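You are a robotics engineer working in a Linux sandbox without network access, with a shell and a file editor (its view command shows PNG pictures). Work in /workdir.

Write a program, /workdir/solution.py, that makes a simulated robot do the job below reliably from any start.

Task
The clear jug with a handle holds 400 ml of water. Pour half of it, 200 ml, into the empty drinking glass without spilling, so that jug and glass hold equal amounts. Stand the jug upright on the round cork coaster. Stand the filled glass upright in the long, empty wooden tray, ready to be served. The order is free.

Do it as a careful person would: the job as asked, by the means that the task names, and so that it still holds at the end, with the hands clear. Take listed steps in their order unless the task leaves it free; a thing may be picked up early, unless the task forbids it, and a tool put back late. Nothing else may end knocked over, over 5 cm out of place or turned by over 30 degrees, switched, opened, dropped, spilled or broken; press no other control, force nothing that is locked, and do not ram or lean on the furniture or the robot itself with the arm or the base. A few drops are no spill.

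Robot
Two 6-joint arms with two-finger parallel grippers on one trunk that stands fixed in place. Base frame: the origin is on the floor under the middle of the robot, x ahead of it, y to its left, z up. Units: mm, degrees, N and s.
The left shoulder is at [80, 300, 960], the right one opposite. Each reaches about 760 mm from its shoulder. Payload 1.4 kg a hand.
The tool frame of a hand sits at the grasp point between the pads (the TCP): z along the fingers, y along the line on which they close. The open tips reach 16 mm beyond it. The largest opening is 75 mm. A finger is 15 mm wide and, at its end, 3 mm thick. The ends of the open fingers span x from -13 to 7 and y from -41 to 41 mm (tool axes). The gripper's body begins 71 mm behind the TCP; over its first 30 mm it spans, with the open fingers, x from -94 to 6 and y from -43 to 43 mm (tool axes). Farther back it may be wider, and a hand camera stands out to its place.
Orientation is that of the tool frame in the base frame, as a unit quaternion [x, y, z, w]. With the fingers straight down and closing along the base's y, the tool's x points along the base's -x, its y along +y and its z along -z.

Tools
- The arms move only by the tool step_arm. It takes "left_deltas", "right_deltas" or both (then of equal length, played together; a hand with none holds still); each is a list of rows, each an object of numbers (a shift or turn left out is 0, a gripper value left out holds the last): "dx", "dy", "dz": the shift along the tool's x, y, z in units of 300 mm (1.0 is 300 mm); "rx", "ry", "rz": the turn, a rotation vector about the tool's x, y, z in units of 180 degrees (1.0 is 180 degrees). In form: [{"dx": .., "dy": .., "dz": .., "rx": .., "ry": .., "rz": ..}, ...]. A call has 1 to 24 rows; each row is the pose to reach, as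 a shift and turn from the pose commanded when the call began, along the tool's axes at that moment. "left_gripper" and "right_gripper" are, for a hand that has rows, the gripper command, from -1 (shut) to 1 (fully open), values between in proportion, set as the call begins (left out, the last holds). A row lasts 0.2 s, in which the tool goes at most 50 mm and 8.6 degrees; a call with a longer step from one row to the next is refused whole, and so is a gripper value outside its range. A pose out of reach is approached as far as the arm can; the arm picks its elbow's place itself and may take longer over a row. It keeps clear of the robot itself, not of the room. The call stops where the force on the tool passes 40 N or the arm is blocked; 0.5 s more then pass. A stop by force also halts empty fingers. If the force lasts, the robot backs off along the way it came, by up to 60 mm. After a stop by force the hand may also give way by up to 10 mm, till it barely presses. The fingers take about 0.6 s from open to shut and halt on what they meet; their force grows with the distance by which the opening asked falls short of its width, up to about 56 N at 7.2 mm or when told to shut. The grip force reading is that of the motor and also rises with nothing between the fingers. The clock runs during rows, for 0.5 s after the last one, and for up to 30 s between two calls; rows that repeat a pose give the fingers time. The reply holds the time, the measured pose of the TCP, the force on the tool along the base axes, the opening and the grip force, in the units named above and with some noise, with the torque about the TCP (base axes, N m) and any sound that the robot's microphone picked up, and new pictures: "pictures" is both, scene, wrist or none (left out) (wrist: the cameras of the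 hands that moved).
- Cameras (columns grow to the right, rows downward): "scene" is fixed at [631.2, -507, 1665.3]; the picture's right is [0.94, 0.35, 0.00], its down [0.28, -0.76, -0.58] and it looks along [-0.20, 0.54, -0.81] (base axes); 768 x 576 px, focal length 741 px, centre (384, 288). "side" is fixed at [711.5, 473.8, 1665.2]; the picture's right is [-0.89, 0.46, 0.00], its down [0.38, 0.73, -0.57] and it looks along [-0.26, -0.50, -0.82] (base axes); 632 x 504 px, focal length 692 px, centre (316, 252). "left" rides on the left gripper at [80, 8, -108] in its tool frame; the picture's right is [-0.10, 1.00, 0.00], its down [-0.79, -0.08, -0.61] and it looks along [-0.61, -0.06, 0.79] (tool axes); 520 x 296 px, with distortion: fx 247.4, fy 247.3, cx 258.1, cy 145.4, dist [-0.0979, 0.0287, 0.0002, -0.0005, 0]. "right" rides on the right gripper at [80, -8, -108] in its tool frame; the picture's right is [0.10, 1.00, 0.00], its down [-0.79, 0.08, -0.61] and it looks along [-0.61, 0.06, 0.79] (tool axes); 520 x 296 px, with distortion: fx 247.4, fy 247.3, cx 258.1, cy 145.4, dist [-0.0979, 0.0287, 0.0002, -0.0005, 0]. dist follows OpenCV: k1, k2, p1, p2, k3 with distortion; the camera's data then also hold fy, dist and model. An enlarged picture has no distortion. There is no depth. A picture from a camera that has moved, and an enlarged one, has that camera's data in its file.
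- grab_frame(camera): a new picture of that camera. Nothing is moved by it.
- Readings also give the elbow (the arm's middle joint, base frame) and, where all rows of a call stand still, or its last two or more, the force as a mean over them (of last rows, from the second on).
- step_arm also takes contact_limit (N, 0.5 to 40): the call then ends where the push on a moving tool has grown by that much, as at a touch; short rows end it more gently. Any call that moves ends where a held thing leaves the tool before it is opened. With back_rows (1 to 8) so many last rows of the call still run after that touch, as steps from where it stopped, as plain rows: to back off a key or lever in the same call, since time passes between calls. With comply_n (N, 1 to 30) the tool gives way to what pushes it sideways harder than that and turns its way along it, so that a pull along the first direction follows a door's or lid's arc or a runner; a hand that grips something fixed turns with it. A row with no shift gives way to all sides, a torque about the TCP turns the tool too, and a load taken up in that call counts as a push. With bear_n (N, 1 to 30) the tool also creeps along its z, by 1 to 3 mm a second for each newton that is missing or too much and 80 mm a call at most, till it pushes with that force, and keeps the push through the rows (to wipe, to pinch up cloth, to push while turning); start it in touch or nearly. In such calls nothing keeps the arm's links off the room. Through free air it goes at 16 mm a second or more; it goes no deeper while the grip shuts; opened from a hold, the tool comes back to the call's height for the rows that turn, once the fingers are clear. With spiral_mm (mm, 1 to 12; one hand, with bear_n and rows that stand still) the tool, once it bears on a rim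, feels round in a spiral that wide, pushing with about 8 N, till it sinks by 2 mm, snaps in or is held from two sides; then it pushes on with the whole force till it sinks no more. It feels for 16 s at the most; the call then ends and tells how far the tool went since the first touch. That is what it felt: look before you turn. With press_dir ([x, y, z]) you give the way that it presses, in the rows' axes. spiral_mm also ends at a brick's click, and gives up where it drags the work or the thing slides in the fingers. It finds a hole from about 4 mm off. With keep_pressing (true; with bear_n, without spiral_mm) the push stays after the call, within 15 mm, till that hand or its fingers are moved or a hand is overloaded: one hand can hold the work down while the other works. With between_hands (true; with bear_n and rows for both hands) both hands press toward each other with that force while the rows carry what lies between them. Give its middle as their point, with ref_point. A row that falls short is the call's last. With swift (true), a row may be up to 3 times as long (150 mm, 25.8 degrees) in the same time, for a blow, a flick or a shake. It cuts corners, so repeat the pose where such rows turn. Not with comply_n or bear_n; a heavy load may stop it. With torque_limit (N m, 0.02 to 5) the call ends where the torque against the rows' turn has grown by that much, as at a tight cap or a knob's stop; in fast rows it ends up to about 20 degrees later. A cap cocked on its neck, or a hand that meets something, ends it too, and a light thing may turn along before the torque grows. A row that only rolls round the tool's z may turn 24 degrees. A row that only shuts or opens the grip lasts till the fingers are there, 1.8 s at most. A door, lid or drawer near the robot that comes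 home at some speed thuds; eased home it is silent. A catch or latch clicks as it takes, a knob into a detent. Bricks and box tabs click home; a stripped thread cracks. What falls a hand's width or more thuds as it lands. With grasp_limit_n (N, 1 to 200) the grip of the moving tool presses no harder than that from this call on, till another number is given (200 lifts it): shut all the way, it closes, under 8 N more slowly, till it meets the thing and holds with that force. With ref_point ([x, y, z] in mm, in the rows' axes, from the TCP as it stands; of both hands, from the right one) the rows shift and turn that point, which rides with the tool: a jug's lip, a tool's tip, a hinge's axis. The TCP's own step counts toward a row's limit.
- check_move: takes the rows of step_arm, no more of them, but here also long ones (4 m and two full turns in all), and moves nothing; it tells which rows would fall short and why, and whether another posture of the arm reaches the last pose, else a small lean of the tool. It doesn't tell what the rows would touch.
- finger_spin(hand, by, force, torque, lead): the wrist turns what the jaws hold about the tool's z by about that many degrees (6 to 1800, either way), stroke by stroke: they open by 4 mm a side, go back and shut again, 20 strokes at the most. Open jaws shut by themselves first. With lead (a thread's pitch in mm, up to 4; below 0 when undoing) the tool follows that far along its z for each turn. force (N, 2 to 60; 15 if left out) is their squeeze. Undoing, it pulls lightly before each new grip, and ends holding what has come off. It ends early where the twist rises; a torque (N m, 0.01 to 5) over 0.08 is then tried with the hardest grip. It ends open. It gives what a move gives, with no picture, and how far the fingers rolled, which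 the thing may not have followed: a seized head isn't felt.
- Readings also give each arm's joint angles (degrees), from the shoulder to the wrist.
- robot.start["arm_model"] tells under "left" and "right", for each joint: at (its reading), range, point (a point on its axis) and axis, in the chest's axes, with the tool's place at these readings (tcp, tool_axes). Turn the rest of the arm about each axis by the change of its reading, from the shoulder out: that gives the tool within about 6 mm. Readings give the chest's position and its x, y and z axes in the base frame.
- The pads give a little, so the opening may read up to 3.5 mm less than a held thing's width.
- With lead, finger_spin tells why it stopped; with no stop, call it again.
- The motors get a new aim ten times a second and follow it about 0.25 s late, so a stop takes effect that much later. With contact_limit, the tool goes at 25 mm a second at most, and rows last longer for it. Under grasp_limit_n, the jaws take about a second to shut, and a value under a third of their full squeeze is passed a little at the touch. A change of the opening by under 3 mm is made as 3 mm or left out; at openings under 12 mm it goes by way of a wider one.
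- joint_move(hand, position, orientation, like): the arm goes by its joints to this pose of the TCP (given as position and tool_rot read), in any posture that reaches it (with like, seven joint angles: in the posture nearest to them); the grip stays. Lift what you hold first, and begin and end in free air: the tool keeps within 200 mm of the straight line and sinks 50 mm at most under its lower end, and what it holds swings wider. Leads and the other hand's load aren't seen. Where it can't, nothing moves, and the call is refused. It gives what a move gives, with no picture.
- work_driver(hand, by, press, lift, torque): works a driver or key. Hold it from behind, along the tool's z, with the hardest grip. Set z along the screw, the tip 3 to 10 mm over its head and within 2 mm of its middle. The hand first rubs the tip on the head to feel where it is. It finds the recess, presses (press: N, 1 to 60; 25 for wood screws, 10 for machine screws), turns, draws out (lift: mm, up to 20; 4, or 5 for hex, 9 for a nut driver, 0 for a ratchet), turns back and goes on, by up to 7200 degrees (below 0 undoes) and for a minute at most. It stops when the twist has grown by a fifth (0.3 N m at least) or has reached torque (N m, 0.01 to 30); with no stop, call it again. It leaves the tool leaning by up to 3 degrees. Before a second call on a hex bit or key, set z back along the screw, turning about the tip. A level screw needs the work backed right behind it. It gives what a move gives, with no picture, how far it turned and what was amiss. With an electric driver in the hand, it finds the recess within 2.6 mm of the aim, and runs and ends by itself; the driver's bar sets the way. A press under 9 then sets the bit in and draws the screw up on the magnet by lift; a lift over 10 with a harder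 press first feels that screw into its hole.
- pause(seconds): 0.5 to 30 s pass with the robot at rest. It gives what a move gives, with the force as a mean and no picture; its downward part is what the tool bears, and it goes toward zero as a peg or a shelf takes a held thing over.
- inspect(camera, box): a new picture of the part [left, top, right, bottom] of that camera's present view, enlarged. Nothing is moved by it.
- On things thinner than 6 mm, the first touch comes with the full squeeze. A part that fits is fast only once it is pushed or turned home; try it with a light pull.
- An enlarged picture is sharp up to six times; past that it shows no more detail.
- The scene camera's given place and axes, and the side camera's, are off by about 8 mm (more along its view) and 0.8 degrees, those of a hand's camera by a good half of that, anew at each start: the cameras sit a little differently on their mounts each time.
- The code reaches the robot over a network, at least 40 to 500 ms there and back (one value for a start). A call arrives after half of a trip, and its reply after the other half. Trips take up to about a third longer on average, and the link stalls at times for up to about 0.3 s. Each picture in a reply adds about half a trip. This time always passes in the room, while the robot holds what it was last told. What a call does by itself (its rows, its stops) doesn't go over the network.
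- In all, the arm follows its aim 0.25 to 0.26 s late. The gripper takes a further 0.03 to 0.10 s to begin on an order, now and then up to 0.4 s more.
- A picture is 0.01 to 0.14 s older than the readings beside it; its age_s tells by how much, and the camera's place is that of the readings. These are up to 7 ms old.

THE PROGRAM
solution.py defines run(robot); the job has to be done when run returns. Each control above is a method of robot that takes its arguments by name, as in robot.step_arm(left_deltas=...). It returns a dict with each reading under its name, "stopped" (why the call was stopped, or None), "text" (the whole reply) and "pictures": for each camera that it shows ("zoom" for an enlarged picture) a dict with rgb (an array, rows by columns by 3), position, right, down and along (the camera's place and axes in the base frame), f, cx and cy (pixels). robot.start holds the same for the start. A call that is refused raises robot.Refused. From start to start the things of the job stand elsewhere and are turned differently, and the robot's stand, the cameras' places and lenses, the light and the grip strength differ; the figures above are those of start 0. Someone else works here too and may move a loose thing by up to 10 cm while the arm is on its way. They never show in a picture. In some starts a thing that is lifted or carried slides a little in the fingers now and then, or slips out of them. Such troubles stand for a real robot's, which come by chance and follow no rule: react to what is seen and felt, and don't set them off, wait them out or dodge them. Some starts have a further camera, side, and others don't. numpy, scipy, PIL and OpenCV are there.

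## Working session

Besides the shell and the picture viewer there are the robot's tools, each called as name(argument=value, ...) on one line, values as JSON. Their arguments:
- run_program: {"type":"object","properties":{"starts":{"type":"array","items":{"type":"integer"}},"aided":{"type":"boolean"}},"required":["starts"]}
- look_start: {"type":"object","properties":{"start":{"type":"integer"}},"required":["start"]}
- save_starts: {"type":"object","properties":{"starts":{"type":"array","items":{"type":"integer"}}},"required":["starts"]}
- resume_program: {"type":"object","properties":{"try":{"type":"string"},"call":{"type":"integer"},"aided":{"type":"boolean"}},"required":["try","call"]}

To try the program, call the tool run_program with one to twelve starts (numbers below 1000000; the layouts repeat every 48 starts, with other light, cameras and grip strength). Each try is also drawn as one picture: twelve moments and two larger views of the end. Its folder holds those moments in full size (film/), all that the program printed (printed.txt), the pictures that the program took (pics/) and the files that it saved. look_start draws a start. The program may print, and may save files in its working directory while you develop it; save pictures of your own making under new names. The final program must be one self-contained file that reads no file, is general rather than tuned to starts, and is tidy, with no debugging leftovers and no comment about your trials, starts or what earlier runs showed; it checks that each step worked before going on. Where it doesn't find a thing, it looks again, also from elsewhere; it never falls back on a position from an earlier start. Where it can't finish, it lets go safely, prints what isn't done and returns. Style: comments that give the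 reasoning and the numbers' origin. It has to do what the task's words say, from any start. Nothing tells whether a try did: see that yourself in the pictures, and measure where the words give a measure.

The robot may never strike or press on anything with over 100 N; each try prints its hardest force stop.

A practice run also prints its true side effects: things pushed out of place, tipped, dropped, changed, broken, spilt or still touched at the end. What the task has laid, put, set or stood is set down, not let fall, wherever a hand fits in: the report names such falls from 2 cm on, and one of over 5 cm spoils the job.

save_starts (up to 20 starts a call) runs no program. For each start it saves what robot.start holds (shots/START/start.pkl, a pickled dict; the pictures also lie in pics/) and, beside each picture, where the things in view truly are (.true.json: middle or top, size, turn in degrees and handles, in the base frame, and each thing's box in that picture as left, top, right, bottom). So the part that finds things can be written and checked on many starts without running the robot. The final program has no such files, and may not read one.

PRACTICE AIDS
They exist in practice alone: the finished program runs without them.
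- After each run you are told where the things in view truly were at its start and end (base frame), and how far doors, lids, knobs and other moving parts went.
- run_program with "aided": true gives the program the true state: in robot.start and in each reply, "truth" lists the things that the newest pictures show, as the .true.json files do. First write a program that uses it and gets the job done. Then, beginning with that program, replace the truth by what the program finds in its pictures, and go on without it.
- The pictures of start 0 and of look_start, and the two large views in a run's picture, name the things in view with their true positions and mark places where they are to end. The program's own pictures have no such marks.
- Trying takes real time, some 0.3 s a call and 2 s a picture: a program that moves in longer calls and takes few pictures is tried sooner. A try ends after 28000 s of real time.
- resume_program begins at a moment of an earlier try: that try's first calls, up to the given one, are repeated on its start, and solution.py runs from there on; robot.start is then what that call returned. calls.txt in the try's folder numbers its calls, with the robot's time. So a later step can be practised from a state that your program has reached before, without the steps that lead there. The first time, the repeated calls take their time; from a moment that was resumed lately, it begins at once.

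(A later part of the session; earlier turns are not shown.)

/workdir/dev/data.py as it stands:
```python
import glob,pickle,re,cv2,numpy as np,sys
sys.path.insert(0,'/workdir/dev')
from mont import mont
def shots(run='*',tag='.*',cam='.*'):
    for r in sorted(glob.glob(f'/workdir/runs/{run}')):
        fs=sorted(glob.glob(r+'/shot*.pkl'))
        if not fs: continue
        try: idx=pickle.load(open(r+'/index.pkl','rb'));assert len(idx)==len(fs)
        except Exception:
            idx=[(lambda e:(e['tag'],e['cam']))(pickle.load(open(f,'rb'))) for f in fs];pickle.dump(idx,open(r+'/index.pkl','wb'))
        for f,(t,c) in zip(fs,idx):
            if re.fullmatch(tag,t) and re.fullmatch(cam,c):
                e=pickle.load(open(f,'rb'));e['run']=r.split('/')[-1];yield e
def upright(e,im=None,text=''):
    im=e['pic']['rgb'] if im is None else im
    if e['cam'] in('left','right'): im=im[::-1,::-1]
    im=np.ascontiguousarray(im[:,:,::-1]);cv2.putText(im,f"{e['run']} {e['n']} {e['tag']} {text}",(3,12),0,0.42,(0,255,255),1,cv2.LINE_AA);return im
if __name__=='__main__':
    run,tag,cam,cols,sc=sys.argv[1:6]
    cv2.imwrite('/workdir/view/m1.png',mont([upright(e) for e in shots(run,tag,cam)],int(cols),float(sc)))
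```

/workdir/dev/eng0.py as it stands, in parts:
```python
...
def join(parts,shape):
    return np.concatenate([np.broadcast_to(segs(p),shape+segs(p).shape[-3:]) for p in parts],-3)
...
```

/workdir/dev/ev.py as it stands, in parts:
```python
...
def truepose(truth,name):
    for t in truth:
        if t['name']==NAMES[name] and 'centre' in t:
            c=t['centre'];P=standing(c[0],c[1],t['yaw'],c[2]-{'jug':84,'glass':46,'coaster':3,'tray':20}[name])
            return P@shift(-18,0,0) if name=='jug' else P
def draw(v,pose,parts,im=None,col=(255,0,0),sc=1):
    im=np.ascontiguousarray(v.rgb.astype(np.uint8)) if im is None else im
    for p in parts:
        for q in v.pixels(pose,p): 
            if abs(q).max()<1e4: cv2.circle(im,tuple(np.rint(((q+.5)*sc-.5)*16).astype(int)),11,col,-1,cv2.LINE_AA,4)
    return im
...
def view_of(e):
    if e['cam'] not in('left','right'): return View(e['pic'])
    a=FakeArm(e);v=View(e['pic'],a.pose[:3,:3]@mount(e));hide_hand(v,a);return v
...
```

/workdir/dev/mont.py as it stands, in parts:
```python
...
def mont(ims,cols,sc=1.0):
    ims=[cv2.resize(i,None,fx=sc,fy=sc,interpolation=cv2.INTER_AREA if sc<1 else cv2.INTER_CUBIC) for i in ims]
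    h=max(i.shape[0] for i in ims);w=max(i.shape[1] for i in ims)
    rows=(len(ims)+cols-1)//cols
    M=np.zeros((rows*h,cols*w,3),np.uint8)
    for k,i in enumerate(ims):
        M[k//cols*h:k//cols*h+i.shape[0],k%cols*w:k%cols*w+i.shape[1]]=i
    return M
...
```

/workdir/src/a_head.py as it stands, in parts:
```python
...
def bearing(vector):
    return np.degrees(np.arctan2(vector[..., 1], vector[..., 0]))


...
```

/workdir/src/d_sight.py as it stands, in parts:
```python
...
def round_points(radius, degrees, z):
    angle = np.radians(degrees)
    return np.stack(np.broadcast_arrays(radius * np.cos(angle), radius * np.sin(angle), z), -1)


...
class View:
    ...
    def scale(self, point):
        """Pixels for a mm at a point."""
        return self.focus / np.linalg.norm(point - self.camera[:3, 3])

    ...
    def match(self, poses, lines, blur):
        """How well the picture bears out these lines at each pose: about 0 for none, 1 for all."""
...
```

View /workdir/view/m1.png

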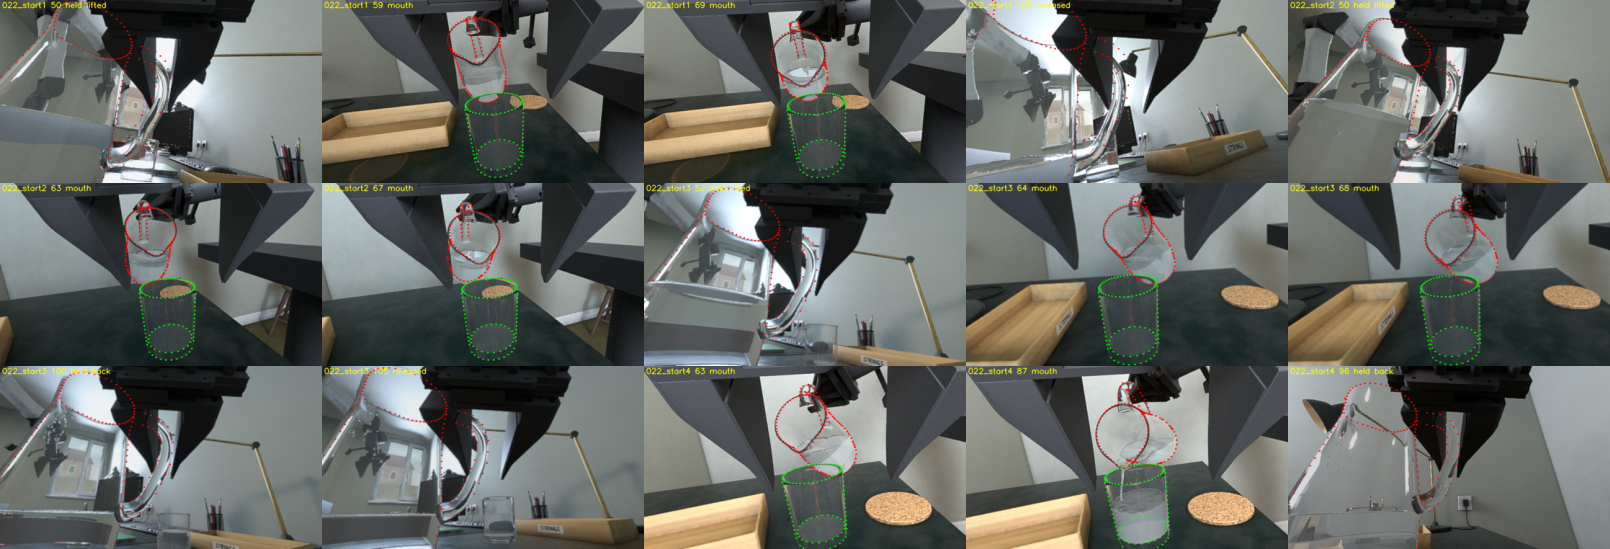

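```bash
cd /workdir; cat > dev/ev4.py <<'E'
from ev import *
def profile(v,name,p,z,wall):
    t=bearing(v.eye(p));r=np.interp(z,*WALLS[name])-wall;out=[]
    for a in(t+np.linspace(-70,70,40),t+180+np.linspace(-80,80,40)):
        out.append(v.match(p,[round_points(r[:,None],a,z[:,None])],0.5*v.scale(p[:3,3])))
    return out
def peaks(z,s,n=2):
    s=s.copy();o=[]
    for _ in range(n): i=s.argmax();o.append('%.1f:%.2f'%(z[i],s[i]));s[abs(z-z[i])<4]=-1
    return ' '.join(o)
ims=[]
for e in shots(sys.argv[1],sys.argv[2],'left|right'):
    name='jug' if 'jug' in e['tag'] else 'glass';v=view_of(e);T=truepose(e['truth'],name);p,r=v.fit(name,T,(15,15,6),(3,3,6 if name=='jug' else .01),e[e['cam']][:3,3])
    z=np.arange(14,88,.25);a,b=profile(v,name,p,z,float(sys.argv[3]));t=[t['tilt'] for t in e['truth'] if t['name']=='water jug']
    if e['tag']=='pour' and t and t[0]<60: continue
    print(e['run'][4:],e['tag'].ljust(18),t,'%.2f'%r,'near',peaks(z,a),' far',peaks(z,b),' both',peaks(z,(a+b)/2))
    L=z[(a+b).argmax()];ims.append(upright(e,draw(v,p,[round_points(np.interp(L,*WALLS[name])-2.5,np.arange(0,360,15),L)]))[:,130:390])
cv2.imwrite('/workdir/view/m1.png',mont(ims[:24],6,1))
E
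cd dev; python3 ev4.py '022*' 'look jug|look jug handle|look jug after' 2.5; python3 ev4.py '022*' 'pour|poured|look glass|look glass served' 2.5
```

```text
start1 look jug           [0] 0.73 near 69.5:0.93 65.5:0.07  far 69.5:0.54 65.5:0.26  both 69.5:0.73 65.5:0.16
start1 look jug handle    [0] 0.60 near 72.5:0.73 68.5:0.33  far 72.0:0.87 62.8:0.55  both 72.5:0.77 68.5:0.38
start1 look jug after     [0] 0.55 near 45.0:0.74 49.0:0.23  far 45.5:0.92 49.5:0.49  both 45.2:0.82 49.2:0.38
start2 look jug           [0] 0.59 near 69.0:0.61 63.5:0.14  far 68.8:0.68 64.8:0.51  both 69.0:0.65 65.0:0.34
start2 look jug handle    [0] 0.51 near 72.5:1.08 67.5:0.33  far 73.0:1.05 66.2:0.50  both 72.8:1.05 67.0:0.40
start2 look jug after     [0] 0.44 near 49.2:0.55 53.2:0.25  far 50.5:0.67 25.5:0.30  both 49.8:0.57 53.8:0.29
start3 look jug           [0] 0.77 near 70.0:0.75 25.0:0.11  far 69.2:0.22 61.0:0.12  both 70.0:0.48 23.5:0.10
start3 look jug handle    [0] 0.46 near 71.8:1.07 67.8:0.41  far 72.5:0.92 65.2:0.57  both 72.0:0.96 66.8:0.37
start3 look jug after     [0] 0.42 near 44.5:0.54 50.2:0.30  far 45.0:0.59 49.0:0.39  both 44.5:0.56 49.0:0.32
start4 look jug           [0] 0.56 near 68.0:0.49 64.0:0.24  far 67.5:0.89 61.2:0.43  both 68.0:0.69 64.0:0.29
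start4 look jug handle    [0] 0.53 near 70.8:0.46 66.8:0.34  far 69.8:0.92 62.0:0.34  both 70.2:0.65 66.2:0.25
start4 look jug after     [0] 0.65 near 43.8:1.01 47.8:0.28  far 45.2:1.24 41.2:0.29  both 44.0:1.04 48.0:0.37
start1 pour               [61] 0.65 near 14.0:0.17 53.0:0.06  far 81.5:0.13 56.8:0.13  both 14.0:0.07 56.5:0.07
start1 pour               [63] 0.64 near 14.0:0.16 53.5:0.07  far 56.8:0.13 86.5:0.04  both 14.0:0.07 56.5:0.06
start1 pour               [64] 0.58 near 14.0:0.54 54.2:0.24  far 56.8:0.17 15.0:0.06  both 14.0:0.29 54.5:0.13
start1 pour               [67] 0.54 near 23.2:0.73 27.2:0.11  far 23.2:0.67 56.8:0.18  both 23.2:0.70 14.0:0.07
start1 pour               [68] 0.55 near 31.5:0.68 72.2:0.11  far 31.8:0.69 57.0:0.18  both 31.8:0.67 57.0:0.08
start1 pour               [70] 0.57 near 39.0:0.76 79.8:0.12  far 41.2:0.62 57.0:0.20  both 39.2:0.53 56.8:0.12
start1 pour               [73] 0.57 near 50.8:0.68 54.8:0.10  far 51.0:0.43 57.0:0.17  both 50.8:0.55 57.0:0.12
start1 poured             [41] 0.66 near 54.0:0.85 23.5:0.05  far 54.2:0.39 73.0:0.16  both 54.0:0.61 58.0:0.07
start1 look glass         [0] 0.60 near 54.5:0.69 50.5:0.08  far 54.5:0.44 29.8:0.26  both 54.5:0.57 45.0:0.14
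start1 look glass served  [0] 0.56 near 54.0:1.01 87.8:0.20  far 53.8:0.49 46.5:0.35  both 53.8:0.74 46.5:0.23
start2 pour               [60] 0.69 near 14.0:0.23 87.8:0.08  far 87.8:0.30 80.8:0.27  both 87.8:0.19 14.0:0.11
start2 pour               [61] 0.70 near 14.0:0.22 51.2:0.09  far 87.8:0.30 81.0:0.26  both 87.8:0.19 14.0:0.10
start2 pour               [63] 0.69 near 14.0:0.23 50.5:0.09  far 87.8:0.29 80.5:0.27  both 87.8:0.19 14.0:0.11
start2 pour               [65] 0.67 near 15.0:0.78 19.0:0.13  far 15.0:0.55 87.8:0.31  both 15.0:0.66 87.8:0.18
start2 pour               [67] 0.62 near 23.5:0.93 37.2:0.12  far 25.0:0.63 87.8:0.30  both 23.8:0.64 87.8:0.18
start2 pour               [69] 0.63 near 35.0:0.64 39.0:0.22  far 35.0:0.64 80.8:0.28  both 35.0:0.64 87.8:0.17
start2 pour               [72] 0.64 near 45.0:0.52 63.5:0.12  far 45.8:0.72 87.8:0.28  both 45.2:0.57 80.8:0.18
start2 poured             [43] 0.67 near 48.0:0.80 87.8:0.18  far 48.8:0.80 80.8:0.42  both 48.2:0.78 87.8:0.24
start2 look glass         [0] 0.63 near 48.2:0.69 87.8:0.16  far 47.8:0.47 43.8:0.32  both 48.0:0.57 44.0:0.19
start2 look glass served  [0] 0.58 near 48.0:1.01 85.5:0.12  far 46.8:0.40 53.0:0.33  both 47.5:0.65 52.8:0.18
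start3 pour               [61] 0.63 near 14.0:0.19 49.8:0.06  far 59.2:0.12 86.0:0.11  both 14.0:0.09 86.0:0.06
start3 pour               [63] 0.63 near 14.0:0.17 49.0:0.07  far 59.2:0.12 86.2:0.08  both 14.0:0.09 86.2:0.04
start3 pour               [65] 0.63 near 14.0:0.37 19.0:0.06  far 14.8:0.30 59.8:0.15  both 14.2:0.31 59.8:0.06
start3 pour               [67] 0.60 near 24.2:0.95 29.2:0.10  far 23.5:0.57 18.0:0.17  both 24.0:0.72 18.0:0.09
start3 pour               [69] 0.59 near 35.5:0.61 54.2:0.10  far 34.2:0.75 21.5:0.28  both 34.5:0.58 21.5:0.15
start3 pour               [71] 0.59 near 46.8:0.41 50.8:0.10  far 45.2:0.63 23.8:0.17  both 45.2:0.47 49.2:0.11
start3 pour               [73] 0.59 near 54.2:0.43 50.2:0.16  far 52.5:0.50 59.2:0.20  both 52.5:0.45 59.2:0.14
start3 poured             [42] 0.66 near 54.2:0.87 84.2:0.08  far 51.5:0.54 15.2:0.21  both 54.2:0.57 50.2:0.14
start3 look glass         [0] 0.62 near 54.8:0.76 50.8:0.20  far 54.2:0.57 81.5:0.33  both 54.5:0.63 30.5:0.15
start3 look glass served  [0] 0.42 near 53.0:0.38 49.0:0.20  far 53.5:0.55 49.5:0.12  both 53.2:0.46 49.2:0.15
start4 pour               [61] 0.67 near 14.0:0.15 87.8:0.04  far 75.0:0.10 86.2:0.09  both 14.0:0.07 87.8:0.04
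start4 pour               [63] 0.67 near 14.0:0.17 87.8:0.08  far 74.2:0.14 83.8:0.11  both 14.0:0.08 87.8:0.06
start4 pour               [66] 0.60 near 19.5:0.37 54.2:0.13  far 18.0:0.64 75.0:0.15  both 18.2:0.49 14.2:0.08
start4 pour               [67] 0.60 near 25.8:0.68 32.8:0.15  far 23.8:0.66 78.2:0.13  both 25.0:0.51 29.0:0.07
start4 pour               [69] 0.59 near 35.2:0.74 42.8:0.12  far 35.2:0.61 83.8:0.17  both 35.2:0.67 64.0:0.08
start4 pour               [71] 0.62 near 43.2:0.53 59.5:0.16  far 44.0:0.74 25.5:0.22  both 43.8:0.58 25.5:0.12
start4 pour               [73] 0.62 near 53.5:0.42 83.0:0.12  far 54.0:0.60 63.8:0.18  both 54.0:0.50 63.8:0.11
start4 poured             [45] 0.68 near 55.8:0.89 83.2:0.17  far 53.5:0.68 63.8:0.22  both 55.8:0.72 51.8:0.11
start4 look glass         [0] 0.65 near 55.0:0.89 87.8:0.38  far 55.2:0.75 24.8:0.17  both 55.0:0.81 87.8:0.25
start4 look glass served  [0] 0.49 near 55.2:0.86 87.8:0.10  far 55.2:0.53 50.2:0.33  both 55.2:0.70 50.2:0.19
```

View /workdir/view/m1.png

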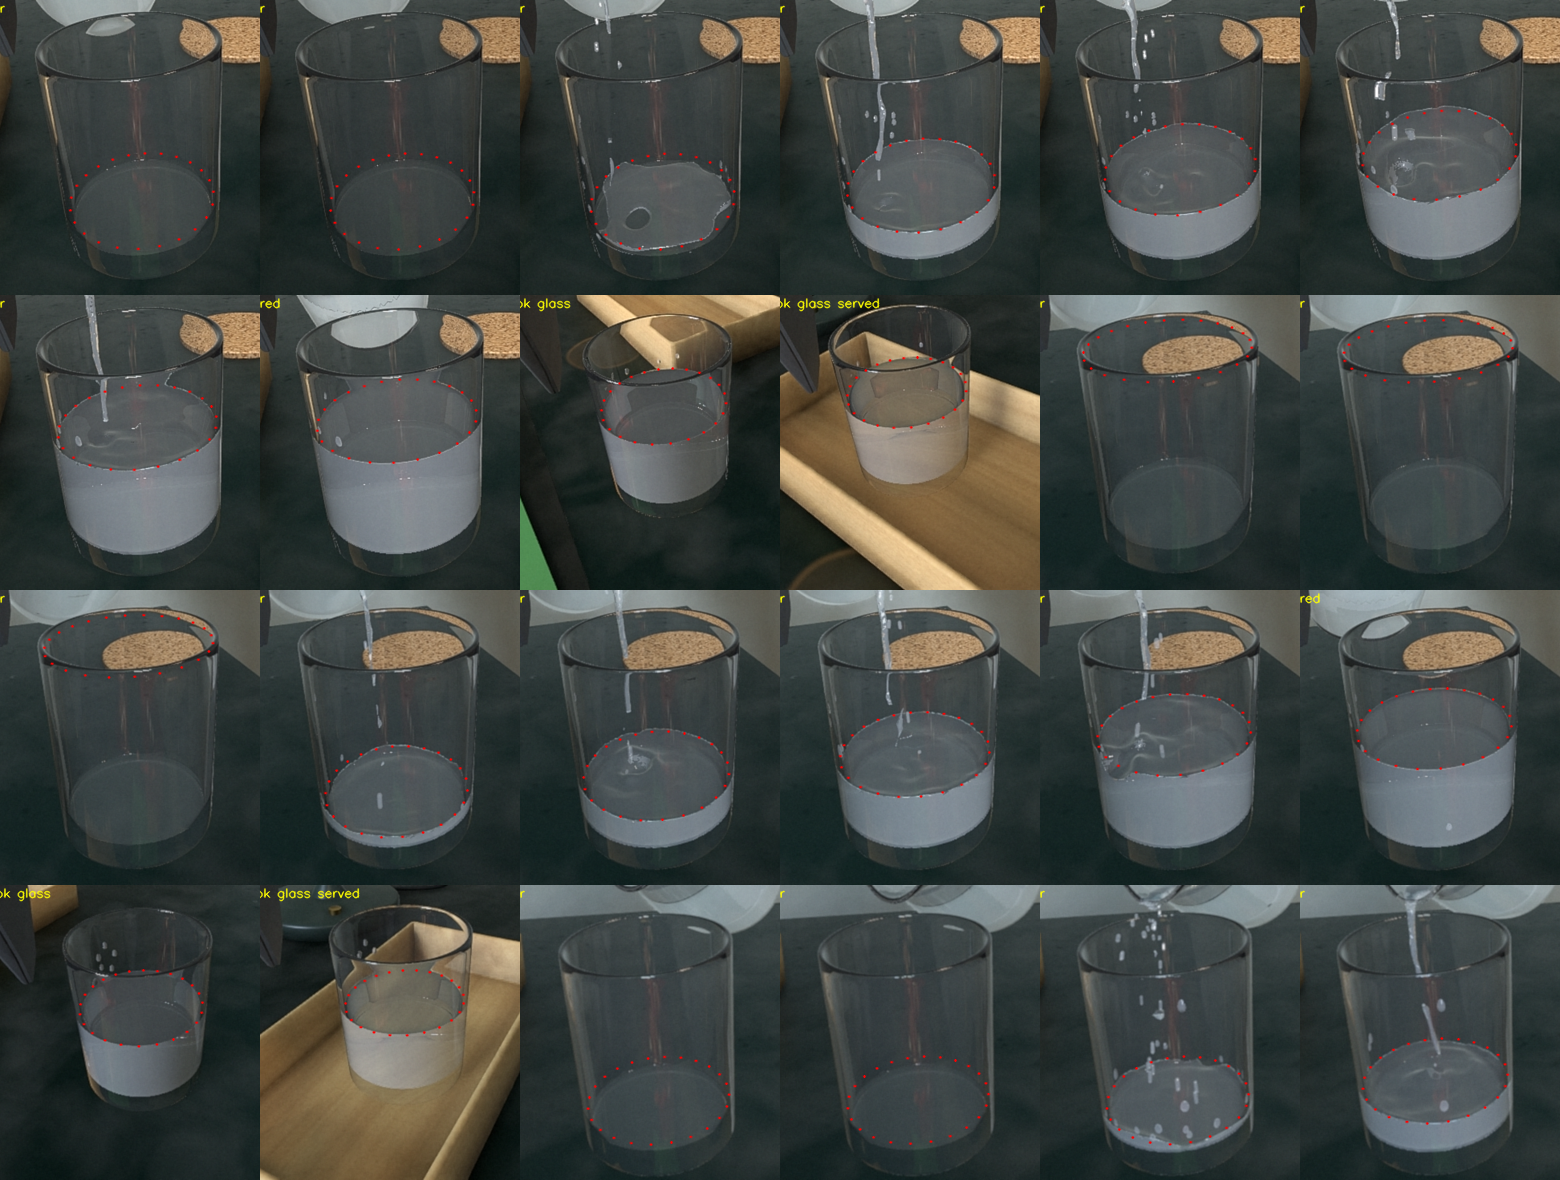

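```bash
cd /workdir; ls; ls src dev runs; wc -l src/* dev/*.py; cat src/a_head.py src/b_arm.py
```

```text
dev
pics
runs
shots
solution.py
src
start0
view
dev:
aik.py
arm.py
base.py
cal1.py
cal2.py
cal3.py
cal4.py
data.py
dbg.py
e1.py
e2.py
e3.py
e4.py
e5.py
e6.py
e7.py
e8.py
eng0.py
eng1.py
ev.py
ev1.py
ev2.py
ev3.py
ev4.py
job_aided.py
mont.py
off.py
off2.py
summ.py
t1.py
t2.py
topv.py
ws.py
ws2.py
ws3.py
ws4.py
ws5.py

runs:
003_start0
004_start17
005_start17
005_start8
006_start14
007_start14
008_start14
009_start14
010_start29
011_start4
012_start14
013_start14
014_start14
015_start32
016_start32
017_start19
018_start18
019_start18
020_start18
021_start0
022_start1
022_start2
022_start3
022_start4

src:
a_head.py
b_arm.py
c_plan.py
d_sight.py
    71 src/a_head.py
   135 src/b_arm.py
   218 src/c_plan.py
   236 src/d_sight.py
    31 dev/aik.py
    65 dev/arm.py
   105 dev/base.py
    27 dev/cal1.py
    28 dev/cal2.py
    12 dev/cal3.py
    32 dev/cal4.py
    20 dev/data.py
    14 dev/dbg.py
    22 dev/e1.py
    37 dev/e2.py
    44 dev/e3.py
    27 dev/e4.py
    16 dev/e5.py
    30 dev/e6.py
    32 dev/e7.py
    27 dev/e8.py
    62 dev/eng0.py
    17 dev/eng1.py
    34 dev/ev.py
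    18 dev/ev1.py
    13 dev/ev2.py
    27 dev/ev3.py
    18 dev/ev4.py
   109 dev/job_aided.py
    12 dev/mont.py
    32 dev/off.py
    13 dev/off2.py
    12 dev/summ.py
    24 dev/t1.py
    12 dev/t2.py
    21 dev/topv.py
    13 dev/ws.py
    26 dev/ws2.py
    24 dev/ws3.py
    27 dev/ws4.py
    16 dev/ws5.py
  1759 total
import cv2
import numpy as np
from scipy.spatial.transform import Rotation

DESK = 750.0  # height of the desk top


class Trouble(Exception):
    """A step cannot be finished."""


# ---------------------------------------------------------------- poses
# Poses are 4 x 4 matrices, in mm and degrees. All helpers take whole arrays of them.

def shift(x, y, z):
    pose = np.zeros(np.broadcast(x, y, z).shape + (4, 4)) + np.eye(4)
    pose[..., 0, 3], pose[..., 1, 3], pose[..., 2, 3] = x, y, z
    return pose


def turn(axis, degrees):
    angle = np.radians(degrees)
    i, j = {"x": (1, 2), "y": (2, 0), "z": (0, 1)}[axis]
    pose = np.zeros(np.shape(angle) + (4, 4)) + np.eye(4)
    pose[..., i, i] = pose[..., j, j] = np.cos(angle)
    pose[..., j, i], pose[..., i, j] = np.sin(angle), -np.sin(angle)
    return pose


def pointing(heading, pitch):
    """Fingers along this compass heading, pitched down, closing level."""
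    return turn("z", heading) @ turn("y", 90 + np.asarray(pitch))


def standing(x, y, yaw=0.0, z=DESK):
    return shift(x, y, z) @ turn("z", yaw)


def moved(pose, points):
    """Points (n, 3) carried by poses (..., 4, 4), as (..., n, 3)."""
    return np.asarray(points, float) @ np.swapaxes(pose[..., :3, :3], -1, -2) + pose[..., None, :3, 3]


def between(first, last, count=25):
    """Poses along the straight line and the shortest turn from one pose to another."""
    share = np.linspace(0, 1, count)[:, None]
    swing = Rotation.from_matrix(last[:3, :3] @ first[:3, :3].T).as_rotvec()
    poses = shift(*((1 - share) * first[:3, 3] + share * last[:3, 3]).T)
    poses[:, :3, :3] = Rotation.from_rotvec(share * swing).as_matrix() @ first[:3, :3]
    return poses


def wrapped(degrees):
    return (np.asarray(degrees) + 180) % 360 - 180


def bearing(vector):
    return np.degrees(np.arctan2(vector[..., 1], vector[..., 0]))


def choices(*ranges):
    """Every combination of the ranges, as one flat array for each."""
    return [grid.ravel() for grid in np.meshgrid(*ranges, indexing="ij")]


def least(*values):
    return np.min(np.broadcast_arrays(*values), axis=0)


inverse = np.linalg.inv


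# ---------------------------------------------------------------- the arms

class Stopped(Exception):
    """The robot ended a move early."""


class Arm:
    """One arm: its kinematics in closed form, and moves that allow for its soft joints.

    Joints here: base yaw, upper arm over level, elbow, wrist pitch, wrist yaw and roll.
    Lengths and ranges are those of robot.start["arm_model"], put into these terms.
    """
    UPPER, FORE = 264.0, 252.2
    LOW = np.array([-140, -28, -11.7, -74.2, -88, -118])
    HIGH = np.array([140, 178, 161, 101.7, 88, 118])
    STIFFNESS = np.array([80, 80, 80, 10, 10, 10])  # N m/rad, from the sag under a known load
    # x, y, z and radius in the tool frame: fingers, body, motor, camera and its rod, wrist
    HAND = np.array([*([x, side * y, z, r] for side in (-1, 1) for x, y, z, r in
                       ((-3, 30, 4, 14), (-20, 28, -30, 27), (-20, 25, -85, 32), (-65, 22, -85, 34))),
                     [-95, 0, -135, 38], [87, 0, -117, 27], [35, 0, -135, 20], [-44, 0, -160, 48]])
    RADII = np.r_[HAND[:, 3], 52, 42, 42, 48]

    def __init__(self, robot, side):
        self.robot, self.side = robot, side
        self.sign = 1 if side == "left" else -1
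        self.base = np.array([60, 300 * self.sign, 960])
        self.reading = robot.start
        self.mass, self.load_at = 0.0, np.zeros(3)  # kg, and where that weighs in the tool frame
        self.aim = self.order = self.joints(self.pose)  # wanted, and told to the motors
        self.bias = np.zeros(6)  # learnt: what friction keeps the joints short by

    @property
    def pose(self):
        pose = shift(*self.reading[self.side + "_position"])
        pose[:3, :3] = Rotation.from_quat(self.reading[self.side + "_tool_rot"]).as_matrix()
        return pose

    @property
    def target(self):
        return self.frames(self.aim)[-1]

    @property
    def opening(self):
        return self.reading[self.side + "_opening"]

    def frames(self, joints):
        """The frames of the six joints, then that of the tool."""
        q = np.moveaxis(joints, -1, 0)
        links = (shift(*self.base) @ turn("z", q[0]), shift(20, 0, 0) @ turn("y", -q[1]),
                 shift(self.UPPER, 0, 0) @ turn("y", q[2]), shift(self.FORE, 0, 0) @ turn("y", q[3]),
                 shift(74, 0, 0) @ turn("z", q[4]), turn("y", 90) @ turn("z", q[5]), shift(44.3, 0, 166.5))
        frames = [links[0]]
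        for link in links[1:]:
            frames.append(frames[-1] @ link)
        return frames

    def joints(self, pose):
        """Joint angles for tool poses. Out of reach, the elbow comes out bent backwards."""
        wrist = moved(pose, [[-44.3, 0, -166.5]])[..., 0, :] - self.base
        yaw = bearing(wrist)
        local = turn("z", -yaw) @ pose
        pitch = np.arctan2(-local[..., 2, 2], local[..., 0, 2])
        sideways = np.degrees(np.arcsin(np.clip(local[..., 1, 2], -1, 1)))
        rest = turn("y", -90) @ turn("z", -sideways) @ turn("y", -np.degrees(pitch)) @ local
        out = np.hypot(wrist[..., 0], wrist[..., 1]) - 20 - 74 * np.cos(pitch)
        up = wrist[..., 2] + 74 * np.sin(pitch)
        cosine = (out ** 2 + up ** 2 - self.UPPER ** 2 - self.FORE ** 2) / (2 * self.UPPER * self.FORE)
        elbow = np.arccos(np.clip(cosine, -1, 1)) - np.maximum(cosine - 1, 0) * 3
        upper = np.arctan2(up, out) + np.arctan2(self.FORE * np.sin(elbow), self.UPPER + self.FORE * np.cos(elbow))
        return np.stack([yaw, *np.degrees([upper, elbow, pitch - elbow + upper]), sideways, bearing(rest[..., 0])], -1)

    def sag(self, joints, mass, load_at):
        """What to add to the joints so that a load bends them back to where they should be."""
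        frames = self.frames(joints)
        load = (frames[-1][..., :3, :3] @ load_at[..., None])[..., 0] + frames[-1][..., :3, 3]
        levers = [sign * np.cross(frame[..., :3, axis], load - frame[..., :3, 3])[..., 2]
                  for frame, axis, sign in zip(frames, (2, 1, 1, 1, 2, 2), (1, -1, 1, 1, 1, 1))]
        return np.degrees(9.81e-3 * np.asarray(mass)[..., None] * np.stack(levers, -1) / self.STIFFNESS)

    def balls(self, joints):
        """Centres of the balls that stand for the hand and forearm; their radii are RADII."""
        frames = self.frames(joints)
        forearm = moved(frames[2], [[x, 0, 0] for x in (0, 85, 170, self.FORE)])
        return np.concatenate([moved(frames[-1], self.HAND[:, :3]), forearm], -2)

    def margin(self, joints):
        """Degrees left to the nearest joint end. A straight elbow counts as an end."""
        return np.minimum(np.minimum(joints - self.LOW, self.HIGH - joints).min(-1), (joints[..., 2] - 5) / 1.5)

    def follow(self, path, pace=30.0, mass=None, learn=True, halts=True):
        """Goes along joint angles, by at most pace mm a row, while the load changes to mass."""
        mass = self.mass if mass is None else mass
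        masses = np.linspace(self.mass, mass, len(path)) if np.isscalar(mass) else mass
        orders = np.clip(path + self.sag(path, masses, self.load_at) + self.bias, self.LOW + 1, self.HIGH - 1)
        orders[:, 2] = np.maximum(orders[:, 2], 5)
        orders = np.vstack([self.order, orders])
        poses = self.frames(orders)[-1]
        steps = inverse(poses[:-1]) @ poses[1:]
        # A row may go 50 mm or 8.6 degrees, so a degree counts as 6 mm.
        way = np.maximum(np.linalg.norm(steps[:, :3, 3], axis=1),
                         6 * np.degrees(Rotation.from_matrix(steps[:, :3, :3]).magnitude()))
        way = np.r_[0, np.cumsum(way + 1e-6)]
        count = int(way[-1] / pace) + 3
        if not halts:
            count = min(count, max(24, int(way[-1] / 45) + 3))
        speed = np.minimum(1, np.minimum(np.arange(count) + 1, count - np.arange(count)) / 3)  # eases in and out
        marks = np.cumsum(speed) / speed.sum() * way[-1]
        orders = np.stack([np.interp(marks, way, column) for column in orders.T], -1)
        for part in np.array_split(orders, -(-count // 24)):
            steps = inverse(self.frames(self.order)[-1]) @ self.frames(part)[-1]
            rows = np.c_[steps[:, :3, 3] / 300, Rotation.from_matrix(steps[:, :3, :3]).as_rotvec() / np.pi]
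            self.step([dict(zip(("dx", "dy", "dz", "rx", "ry", "rz"), row)) for row in rows.tolist()])
            self.order = part[-1]
        self.aim, self.mass = path[-1], masses[-1]
        if learn:
            self.bias = np.clip(self.bias + self.aim - self.joints(self.pose), -6, 6)

    def step(self, rows, **options):
        self.reading = self.robot.step_arm(**{self.side + "_deltas": rows}, **options)
        if self.reading["stopped"]:
            # A stop makes the place where the arm stands its new order.
            self.aim = self.order = self.joints(self.pose)
            raise Stopped(self.reading["stopped"])

    def straight(self, pose, **options):
        self.follow(self.joints(between(self.target, pose)), **options)

    def settle(self):
        """Takes out what the last move fell short by."""
        self.follow(self.aim[None])

    def grip(self, opening):
        self.step([{}], **{self.side + "_gripper": opening / 37.5 - 1})
```

```bash
cd /workdir; cat src/c_plan.py
```

```text
# ---------------------------------------------------------------- planning

# What the hands keep clear of, as upright blocks with round corners in each thing's own frame:
# middle along x, half length, half width, corner radius, height. The jug's handle is on its +x side.
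BLOCKS = {"jug": [(0, 0, 0, 47, 168), (50, 27, 0, 10, 158), (-40, 0, 0, 14, 168)],
          "glass": [(0, 0, 0, 40, 92)], "coaster": [(0, 0, 0, 50, 6)], "tray": [(0, 125, 65, 0, 40)],
          "trunk": [(0, 120, 480, 0, 130)]}


def ring(radius, z, count=12):
    angle = np.arange(count) * 2 * np.pi / count
    return np.c_[radius * np.cos(angle), radius * np.sin(angle), np.full(count, z)]


LIP = np.array([-52.0, 0, 167])  # the tip of the jug's spout
HULLS = {"jug": np.vstack([ring(44, 0), ring(46, 45), ring(42, 95), ring(38, 166), LIP, [85, 0, 110], [70, 0, 70]]),
         "glass": np.vstack([ring(37, 0), ring(40, 92)])}
WEIGHS_AT = {"jug": np.array([3, 0, 55, 1]), "glass": np.array([0, 0, 36, 1])}

# The square-on grip on the handle: one finger through the loop, the bar between the pads.
# Pouring is then a roll of the wrist. A steeper hand jams under the handle's arch, and a
# flatter one brings the hand's camera down on the desk.
HANDLE_GRIP = shift(78, 0, 101) @ pointing(90, 15) @ shift(0, 0, 6)

# The robot takes an arm for blocked when it comes to rest some 65 mm from its order, and then
# lets it sink by that much. So a loaded arm only rests in postures that sag clearly less.
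MOST_SAG = 65.0
READY = 40.0  # a tilt at which the jug is still far from running over
GOOD = 12.0  # room, in mm or degrees, that covers the arms' own errors


def rim_grip(name, heading, pitch, side):
    """A pinch of the wall at the rim, in the vessel's frame: both are wider than the jaws open.

    The glass is pinched shallowly, so that the finger inside stays above the water.
    """
    radius, height = {"jug": (34.5, 154), "glass": (35.5, 87)}[name]
    return turn("z", heading) @ shift(0, side * radius, height) @ pointing(0, pitch)


def pouring(glass, heading, tilt, floor):
    """The jug on its way to pour toward a heading: it tips as it nears the glass.

    From 50 degrees on, well before water comes, the lip stays 14 mm short of the glass's middle,
    which leaves room for the arc of the stream, and 20 mm over its rim, unless the jug's foot
    would then be lower than floor.
    """
    short = 14 + 1.4 * np.maximum(50 - tilt, 0)
    lean = np.radians(tilt)
    height = np.maximum(glass[2, 3] + 112, floor + 167 * np.cos(lean) - 9 * np.sin(lean))
    return (standing(glass[0, 3], glass[1, 3], heading + 180, 0) @ shift(short, 0, height)
            @ turn("y", -tilt) @ shift(*-LIP))


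def looking(arm, point, heading, pitch, back, up):
    """Hand poses that put the hand's camera so far back from a point and over it."""
    return (standing(point[0], point[1], heading, point[2]) @ shift(-back, 0, up) @ pointing(0, pitch)
            @ shift(-80, -8 * arm.sign, 108))


def carrying(start, goal, swing, bulge, lift, count):
    """An upright thing's poses from over start to over goal, on a bowed line, turning by swing."""
    share = np.linspace(0, 1, count)
    way = goal[..., :3, 3] - start[:3, 3]
    aside = np.asarray(bulge)[..., None] * np.sin(np.pi * share) / np.hypot(way[..., :1], way[..., 1:2]).clip(50)
    return standing(start[0, 3] + share * way[..., :1] - aside * way[..., 1:2],
                    start[1, 3] + share * way[..., 1:2] + aside * way[..., :1],
                    bearing(start[:3, 0]) + np.asarray(swing)[..., None] * share, DESK + lift)


class Planner:
    """Rates candidate moves by the least room they leave, and picks among them."""

    def __init__(self, arms, places):
        self.arms, self.places = arms, places

    def gap(self, points, radii, skip):
        """Least distance from balls to the things on the desk."""
        gap = np.full(points.shape[:-2], np.inf)
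        for name, place in {**self.places, "trunk": standing(0, 0)}.items():
            if name not in skip:
                local = moved(inverse(place), points)
                for middle, length, width, corner, height in BLOCKS[name]:
                    out = np.hypot((abs(local[..., 0] - middle) - length).clip(0),
                                   (abs(local[..., 1]) - width).clip(0)) - corner
                    up = local[..., 2] - height
                    distance = np.where((out > 0) & (up > 0), np.hypot(out, up), np.maximum(out, up))
                    gap = np.minimum(gap, (distance - radii).min(-1))
        return gap

    def room(self, arm, joints, skip=(), others=None):
        """Room of a hand at these joints: to the joints' ends, the desk, the things, the other arm.

        The robot cuts moves short that bring its arms near each other, so they stay 25 mm apart.
        """
        balls = arm.balls(joints)
        if others is None:
            others = next(other.balls(other.aim) for other in self.arms if other is not arm)
        others = others.reshape(-1, 3)
        squares = (balls ** 2).sum(-1)[..., None] + (others ** 2).sum(-1) - 2 * balls @ others.T
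        apart = np.sqrt(squares.clip(0)) - Arm.RADII[:, None] - np.resize(Arm.RADII, len(others))
        return least(arm.margin(joints), (balls[..., 2] - Arm.RADII).min(-1) - DESK,
                     self.gap(balls, Arm.RADII, skip), apart.min((-1, -2)) - 25)

    def loaded(self, arm, name, mass, poses, grip, skip=(), most_sag=MOST_SAG):
        """The same for a hand that holds a thing at these poses, with its sag and its own room."""
        hand = poses @ grip
        joints = arm.joints(hand)
        orders = joints + arm.sag(joints, mass, (inverse(grip) @ WEIGHS_AT[name])[..., :3])
        sag = np.linalg.norm(arm.frames(orders)[-1][..., :3, 3] - hand[..., :3, 3], axis=-1)
        return least(self.room(arm, joints, (name,)), arm.margin(orders), most_sag - sag,
                     self.gap(moved(poses, HULLS[name]), 0, (name, "coaster", *skip)))

    def handle_room(self, arm, jug, mass):
        """Room for taking the jug by its handle at these poses, or for leaving it there."""
        approach = self.room(arm, arm.joints(jug @ HANDLE_GRIP @ shift(0, 0, -60)), ("jug",))
        return np.minimum(approach, self.loaded(arm, "jug", mass, jug, HANDLE_GRIP))

    def turning(self, arm, mass, goal):
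        """How to take the jug by the rim to a goal, so that its handle is then in reach, or nearer it.

        Gives the grip and the jug's path.
        """
        jug = self.places["jug"]
        yaws = np.arange(0, 360, 5)
        handle = self.handle_room(arm, goal @ turn("z", yaws - bearing(goal[:3, 0])), mass)
        # The pinch is 90 degrees round from the hand's heading, and at least 45 from spout and handle.
        heading, pitch, side = choices(np.r_[-45:46:15, 135:226:15], np.arange(45, 81, 5), (-1, 1))
        grips = rim_grip("jug", heading, pitch, side)
        pick = self.loaded(arm, "jug", mass, shift(0, 0, 15) @ jug, grips)
        usable = np.argsort(-pick)[:60]
        index, swing, bulge = choices(usable, np.arange(-210, 211, 10), (0, -70, 70))
        paths = carrying(jug, goal, swing, bulge, 24, 7)
        room = self.loaded(arm, "jug", mass, paths, grips[index][:, None]).min(-1)
        ends = bearing(jug[:3, 0]) + swing
        then = np.interp(ends, yaws, handle, period=360)
        left_to_turn = abs(wrapped(ends - yaws[handle.argmax()]))
        score = (3 * np.minimum(room, GOOD) + 0.2 * np.minimum(room, 2 * GOOD) + 8 * (then > 0.8 * GOOD)
                 + 0.5 * np.clip(then, 0, 1.5 * GOOD) - 0.04 * left_to_turn - 0.02 * abs(bulge))
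        best = score.argmax()
        if room[best] < 2:
            raise Trouble("no way to carry the jug by its rim")
        return grips[index[best]], carrying(jug, goal, swing[best], bulge[best], 24, 40), (room[best], then[best], pitch[index[best]], swing[best], bulge[best])

    def pour(self, arm, mass, grip):
        """The heading to pour toward, and the height that the jug's foot keeps on the way."""
        jug, glass = self.places["jug"], self.places["glass"]
        heading, floor = choices(np.arange(0, 360, 3), (DESK + 42, DESK + 68))
        tilts = np.array([READY, 50, 62, 72, 84])
        poses = pouring(glass, heading[:, None], tilts, floor[:, None])
        room = self.loaded(arm, "jug", mass - 0.2 * (tilts > 70), poses, grip).min(-1)
        usable = np.argsort(-room)[:30]
        ways = np.array([between(shift(0, 0, floor[k] - jug[2, 3]) @ jug, poses[k, 0], 9) for k in usable])
        # The way there is made without a halt, so its sag doesn't count.
        way = self.loaded(arm, "jug", mass, ways, grip, most_sag=np.inf).min(-1)
        room = np.minimum(room[usable], way + 4)
        best = (np.minimum(room, 1.5 * GOOD) + 0.05 * room - 0.1 * floor[usable]).argmax()
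        return heading[usable[best]], floor[usable[best]], (room[best], way[best])

    def watch(self, arm, other, heading, floor, grip):
        """A pose from which this hand's camera sees the glass and, aslant, the jug's mouth."""
        glass = self.places["glass"]
        jugs = pouring(glass, heading, np.array([READY, 60, 84]), floor)
        aslant, pitch, back, up = choices(np.arange(-100, 101, 10), (40, 45, 50, 55), (200, 225, 250, 280), (60, 80, 100))
        poses = looking(arm, glass[:3, 3] + [0, 0, 92], heading + 180 + aslant, pitch, back, up)
        joints = arm.joints(poses)
        balls = arm.balls(joints)
        to_jug = np.linalg.norm(balls[:, :, None] - moved(jugs, HULLS["jug"]).reshape(-1, 3), axis=-1).min(-1)
        room = np.minimum(self.room(arm, joints, ("jug",), other.balls(other.joints(jugs @ grip))),
                          (to_jug - Arm.RADII).min(-1) - 15)
        score = (np.minimum(room, 1.5 * GOOD) - 0.15 * abs(abs(aslant) - 45) - 0.3 * abs(pitch - 50)
                 - 0.04 * abs(back - 215) - 0.05 * abs(up - 80))
        best = score.argmax()
        return poses[best], (room[best], aslant[best], pitch[best], back[best], up[best])

    def serving(self, mass):
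        """Which arm takes the glass by what grip, and where in the tray it stands it."""
        glass, tray = self.places["glass"], self.places["tray"]
        plans = []
        for arm in self.arms:
            for pitch, side in zip(*choices((25, 30, 35, 42, 50, 60), (-1, 1))):
                grip = rim_grip("glass", 0, pitch, side)
                yaw = np.arange(-120, 121, 10)
                picks = standing(*glass[:2, 3], yaw[:, None], DESK + np.array([0, 45]))
                pick = self.loaded(arm, "glass", mass, picks, grip).min(-1)
                along, across, end_yaw = choices(np.arange(-72, 73, 12), (-12, 0, 12), np.arange(-60, 61, 10))
                spots = moved(tray, np.c_[along, across, 0 * along])
                cost = 0.03 * abs(along) + 0.1 * (abs(along) - 55).clip(0) + 0.3 * abs(across)
                ends = standing(spots[:, :1], spots[:, 1:2], end_yaw[:, None], DESK + np.array([4, 62]))
                end = self.loaded(arm, "glass", mass, ends, grip, ("tray",)).min(-1)
                first = (np.minimum(pick, 2 * GOOD) - 0.02 * abs(yaw - bearing(glass[:3, 3] - arm.base))).argmax()
                last = (np.minimum(end, GOOD) + 0.1 * end - cost - 0.01 * abs(end_yaw - yaw[first])).argmax()
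                room = min(pick[first], end[last])
                score = min(room, GOOD) + 0.1 * room - cost[last] + 0.1 * min(pitch, 42)
                plans.append((score, room, arm, yaw[first], grip, (along[last], across[last]), end_yaw[last], pitch))
        return max(plans, key=lambda plan: plan[0])[1:]

    def viewpoint(self, arm, name, heading, pitch=62):
        """A pose, near this heading and pitch, from which the hand's camera sees all of a thing."""
        height = {"jug": 166, "glass": 92, "coaster": 6, "tray": 40}[name]
        aside, tipped, back, up = choices(np.arange(-90, 91, 15), np.arange(-20, 11, 5), (-30, 0, 30), (0, 30, 60))
        poses = looking(arm, self.places[name][:3, 3], heading + aside, pitch + tipped,
                        190 + 0.3 * height + back, 150 + 0.6 * height + up)
        room = self.room(arm, arm.joints(poses))
        score = np.minimum(room, 1.5 * GOOD) - 0.1 * abs(aside) - 0.3 * abs(tipped) - 0.05 * abs(back) - 0.05 * up
        return poses[score.argmax()], room[score.argmax()]

    def route(self, arm, pose):
        """Joint angles to a pose through free air, arching over what is in the way."""
        share = np.linspace(0, 1, 41)[:, None]
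        arch = np.minimum(1, 5 * np.minimum(share, 1 - share)) * [0, 1, 0, 0, 0, 0]
        line = arm.aim + share * (arm.joints(pose) - arm.aim)
        routes = line + np.array([0, 6, 12, 20, 30])[:, None, None] * arch
        room = self.room(arm, routes)
        enough = min(2 * GOOD, room[0, 0], room[0, -1])
        return routes[(np.minimum(room.min(-1), enough) - 0.5 * np.arange(len(routes))).argmax()], room.min(-1)
```

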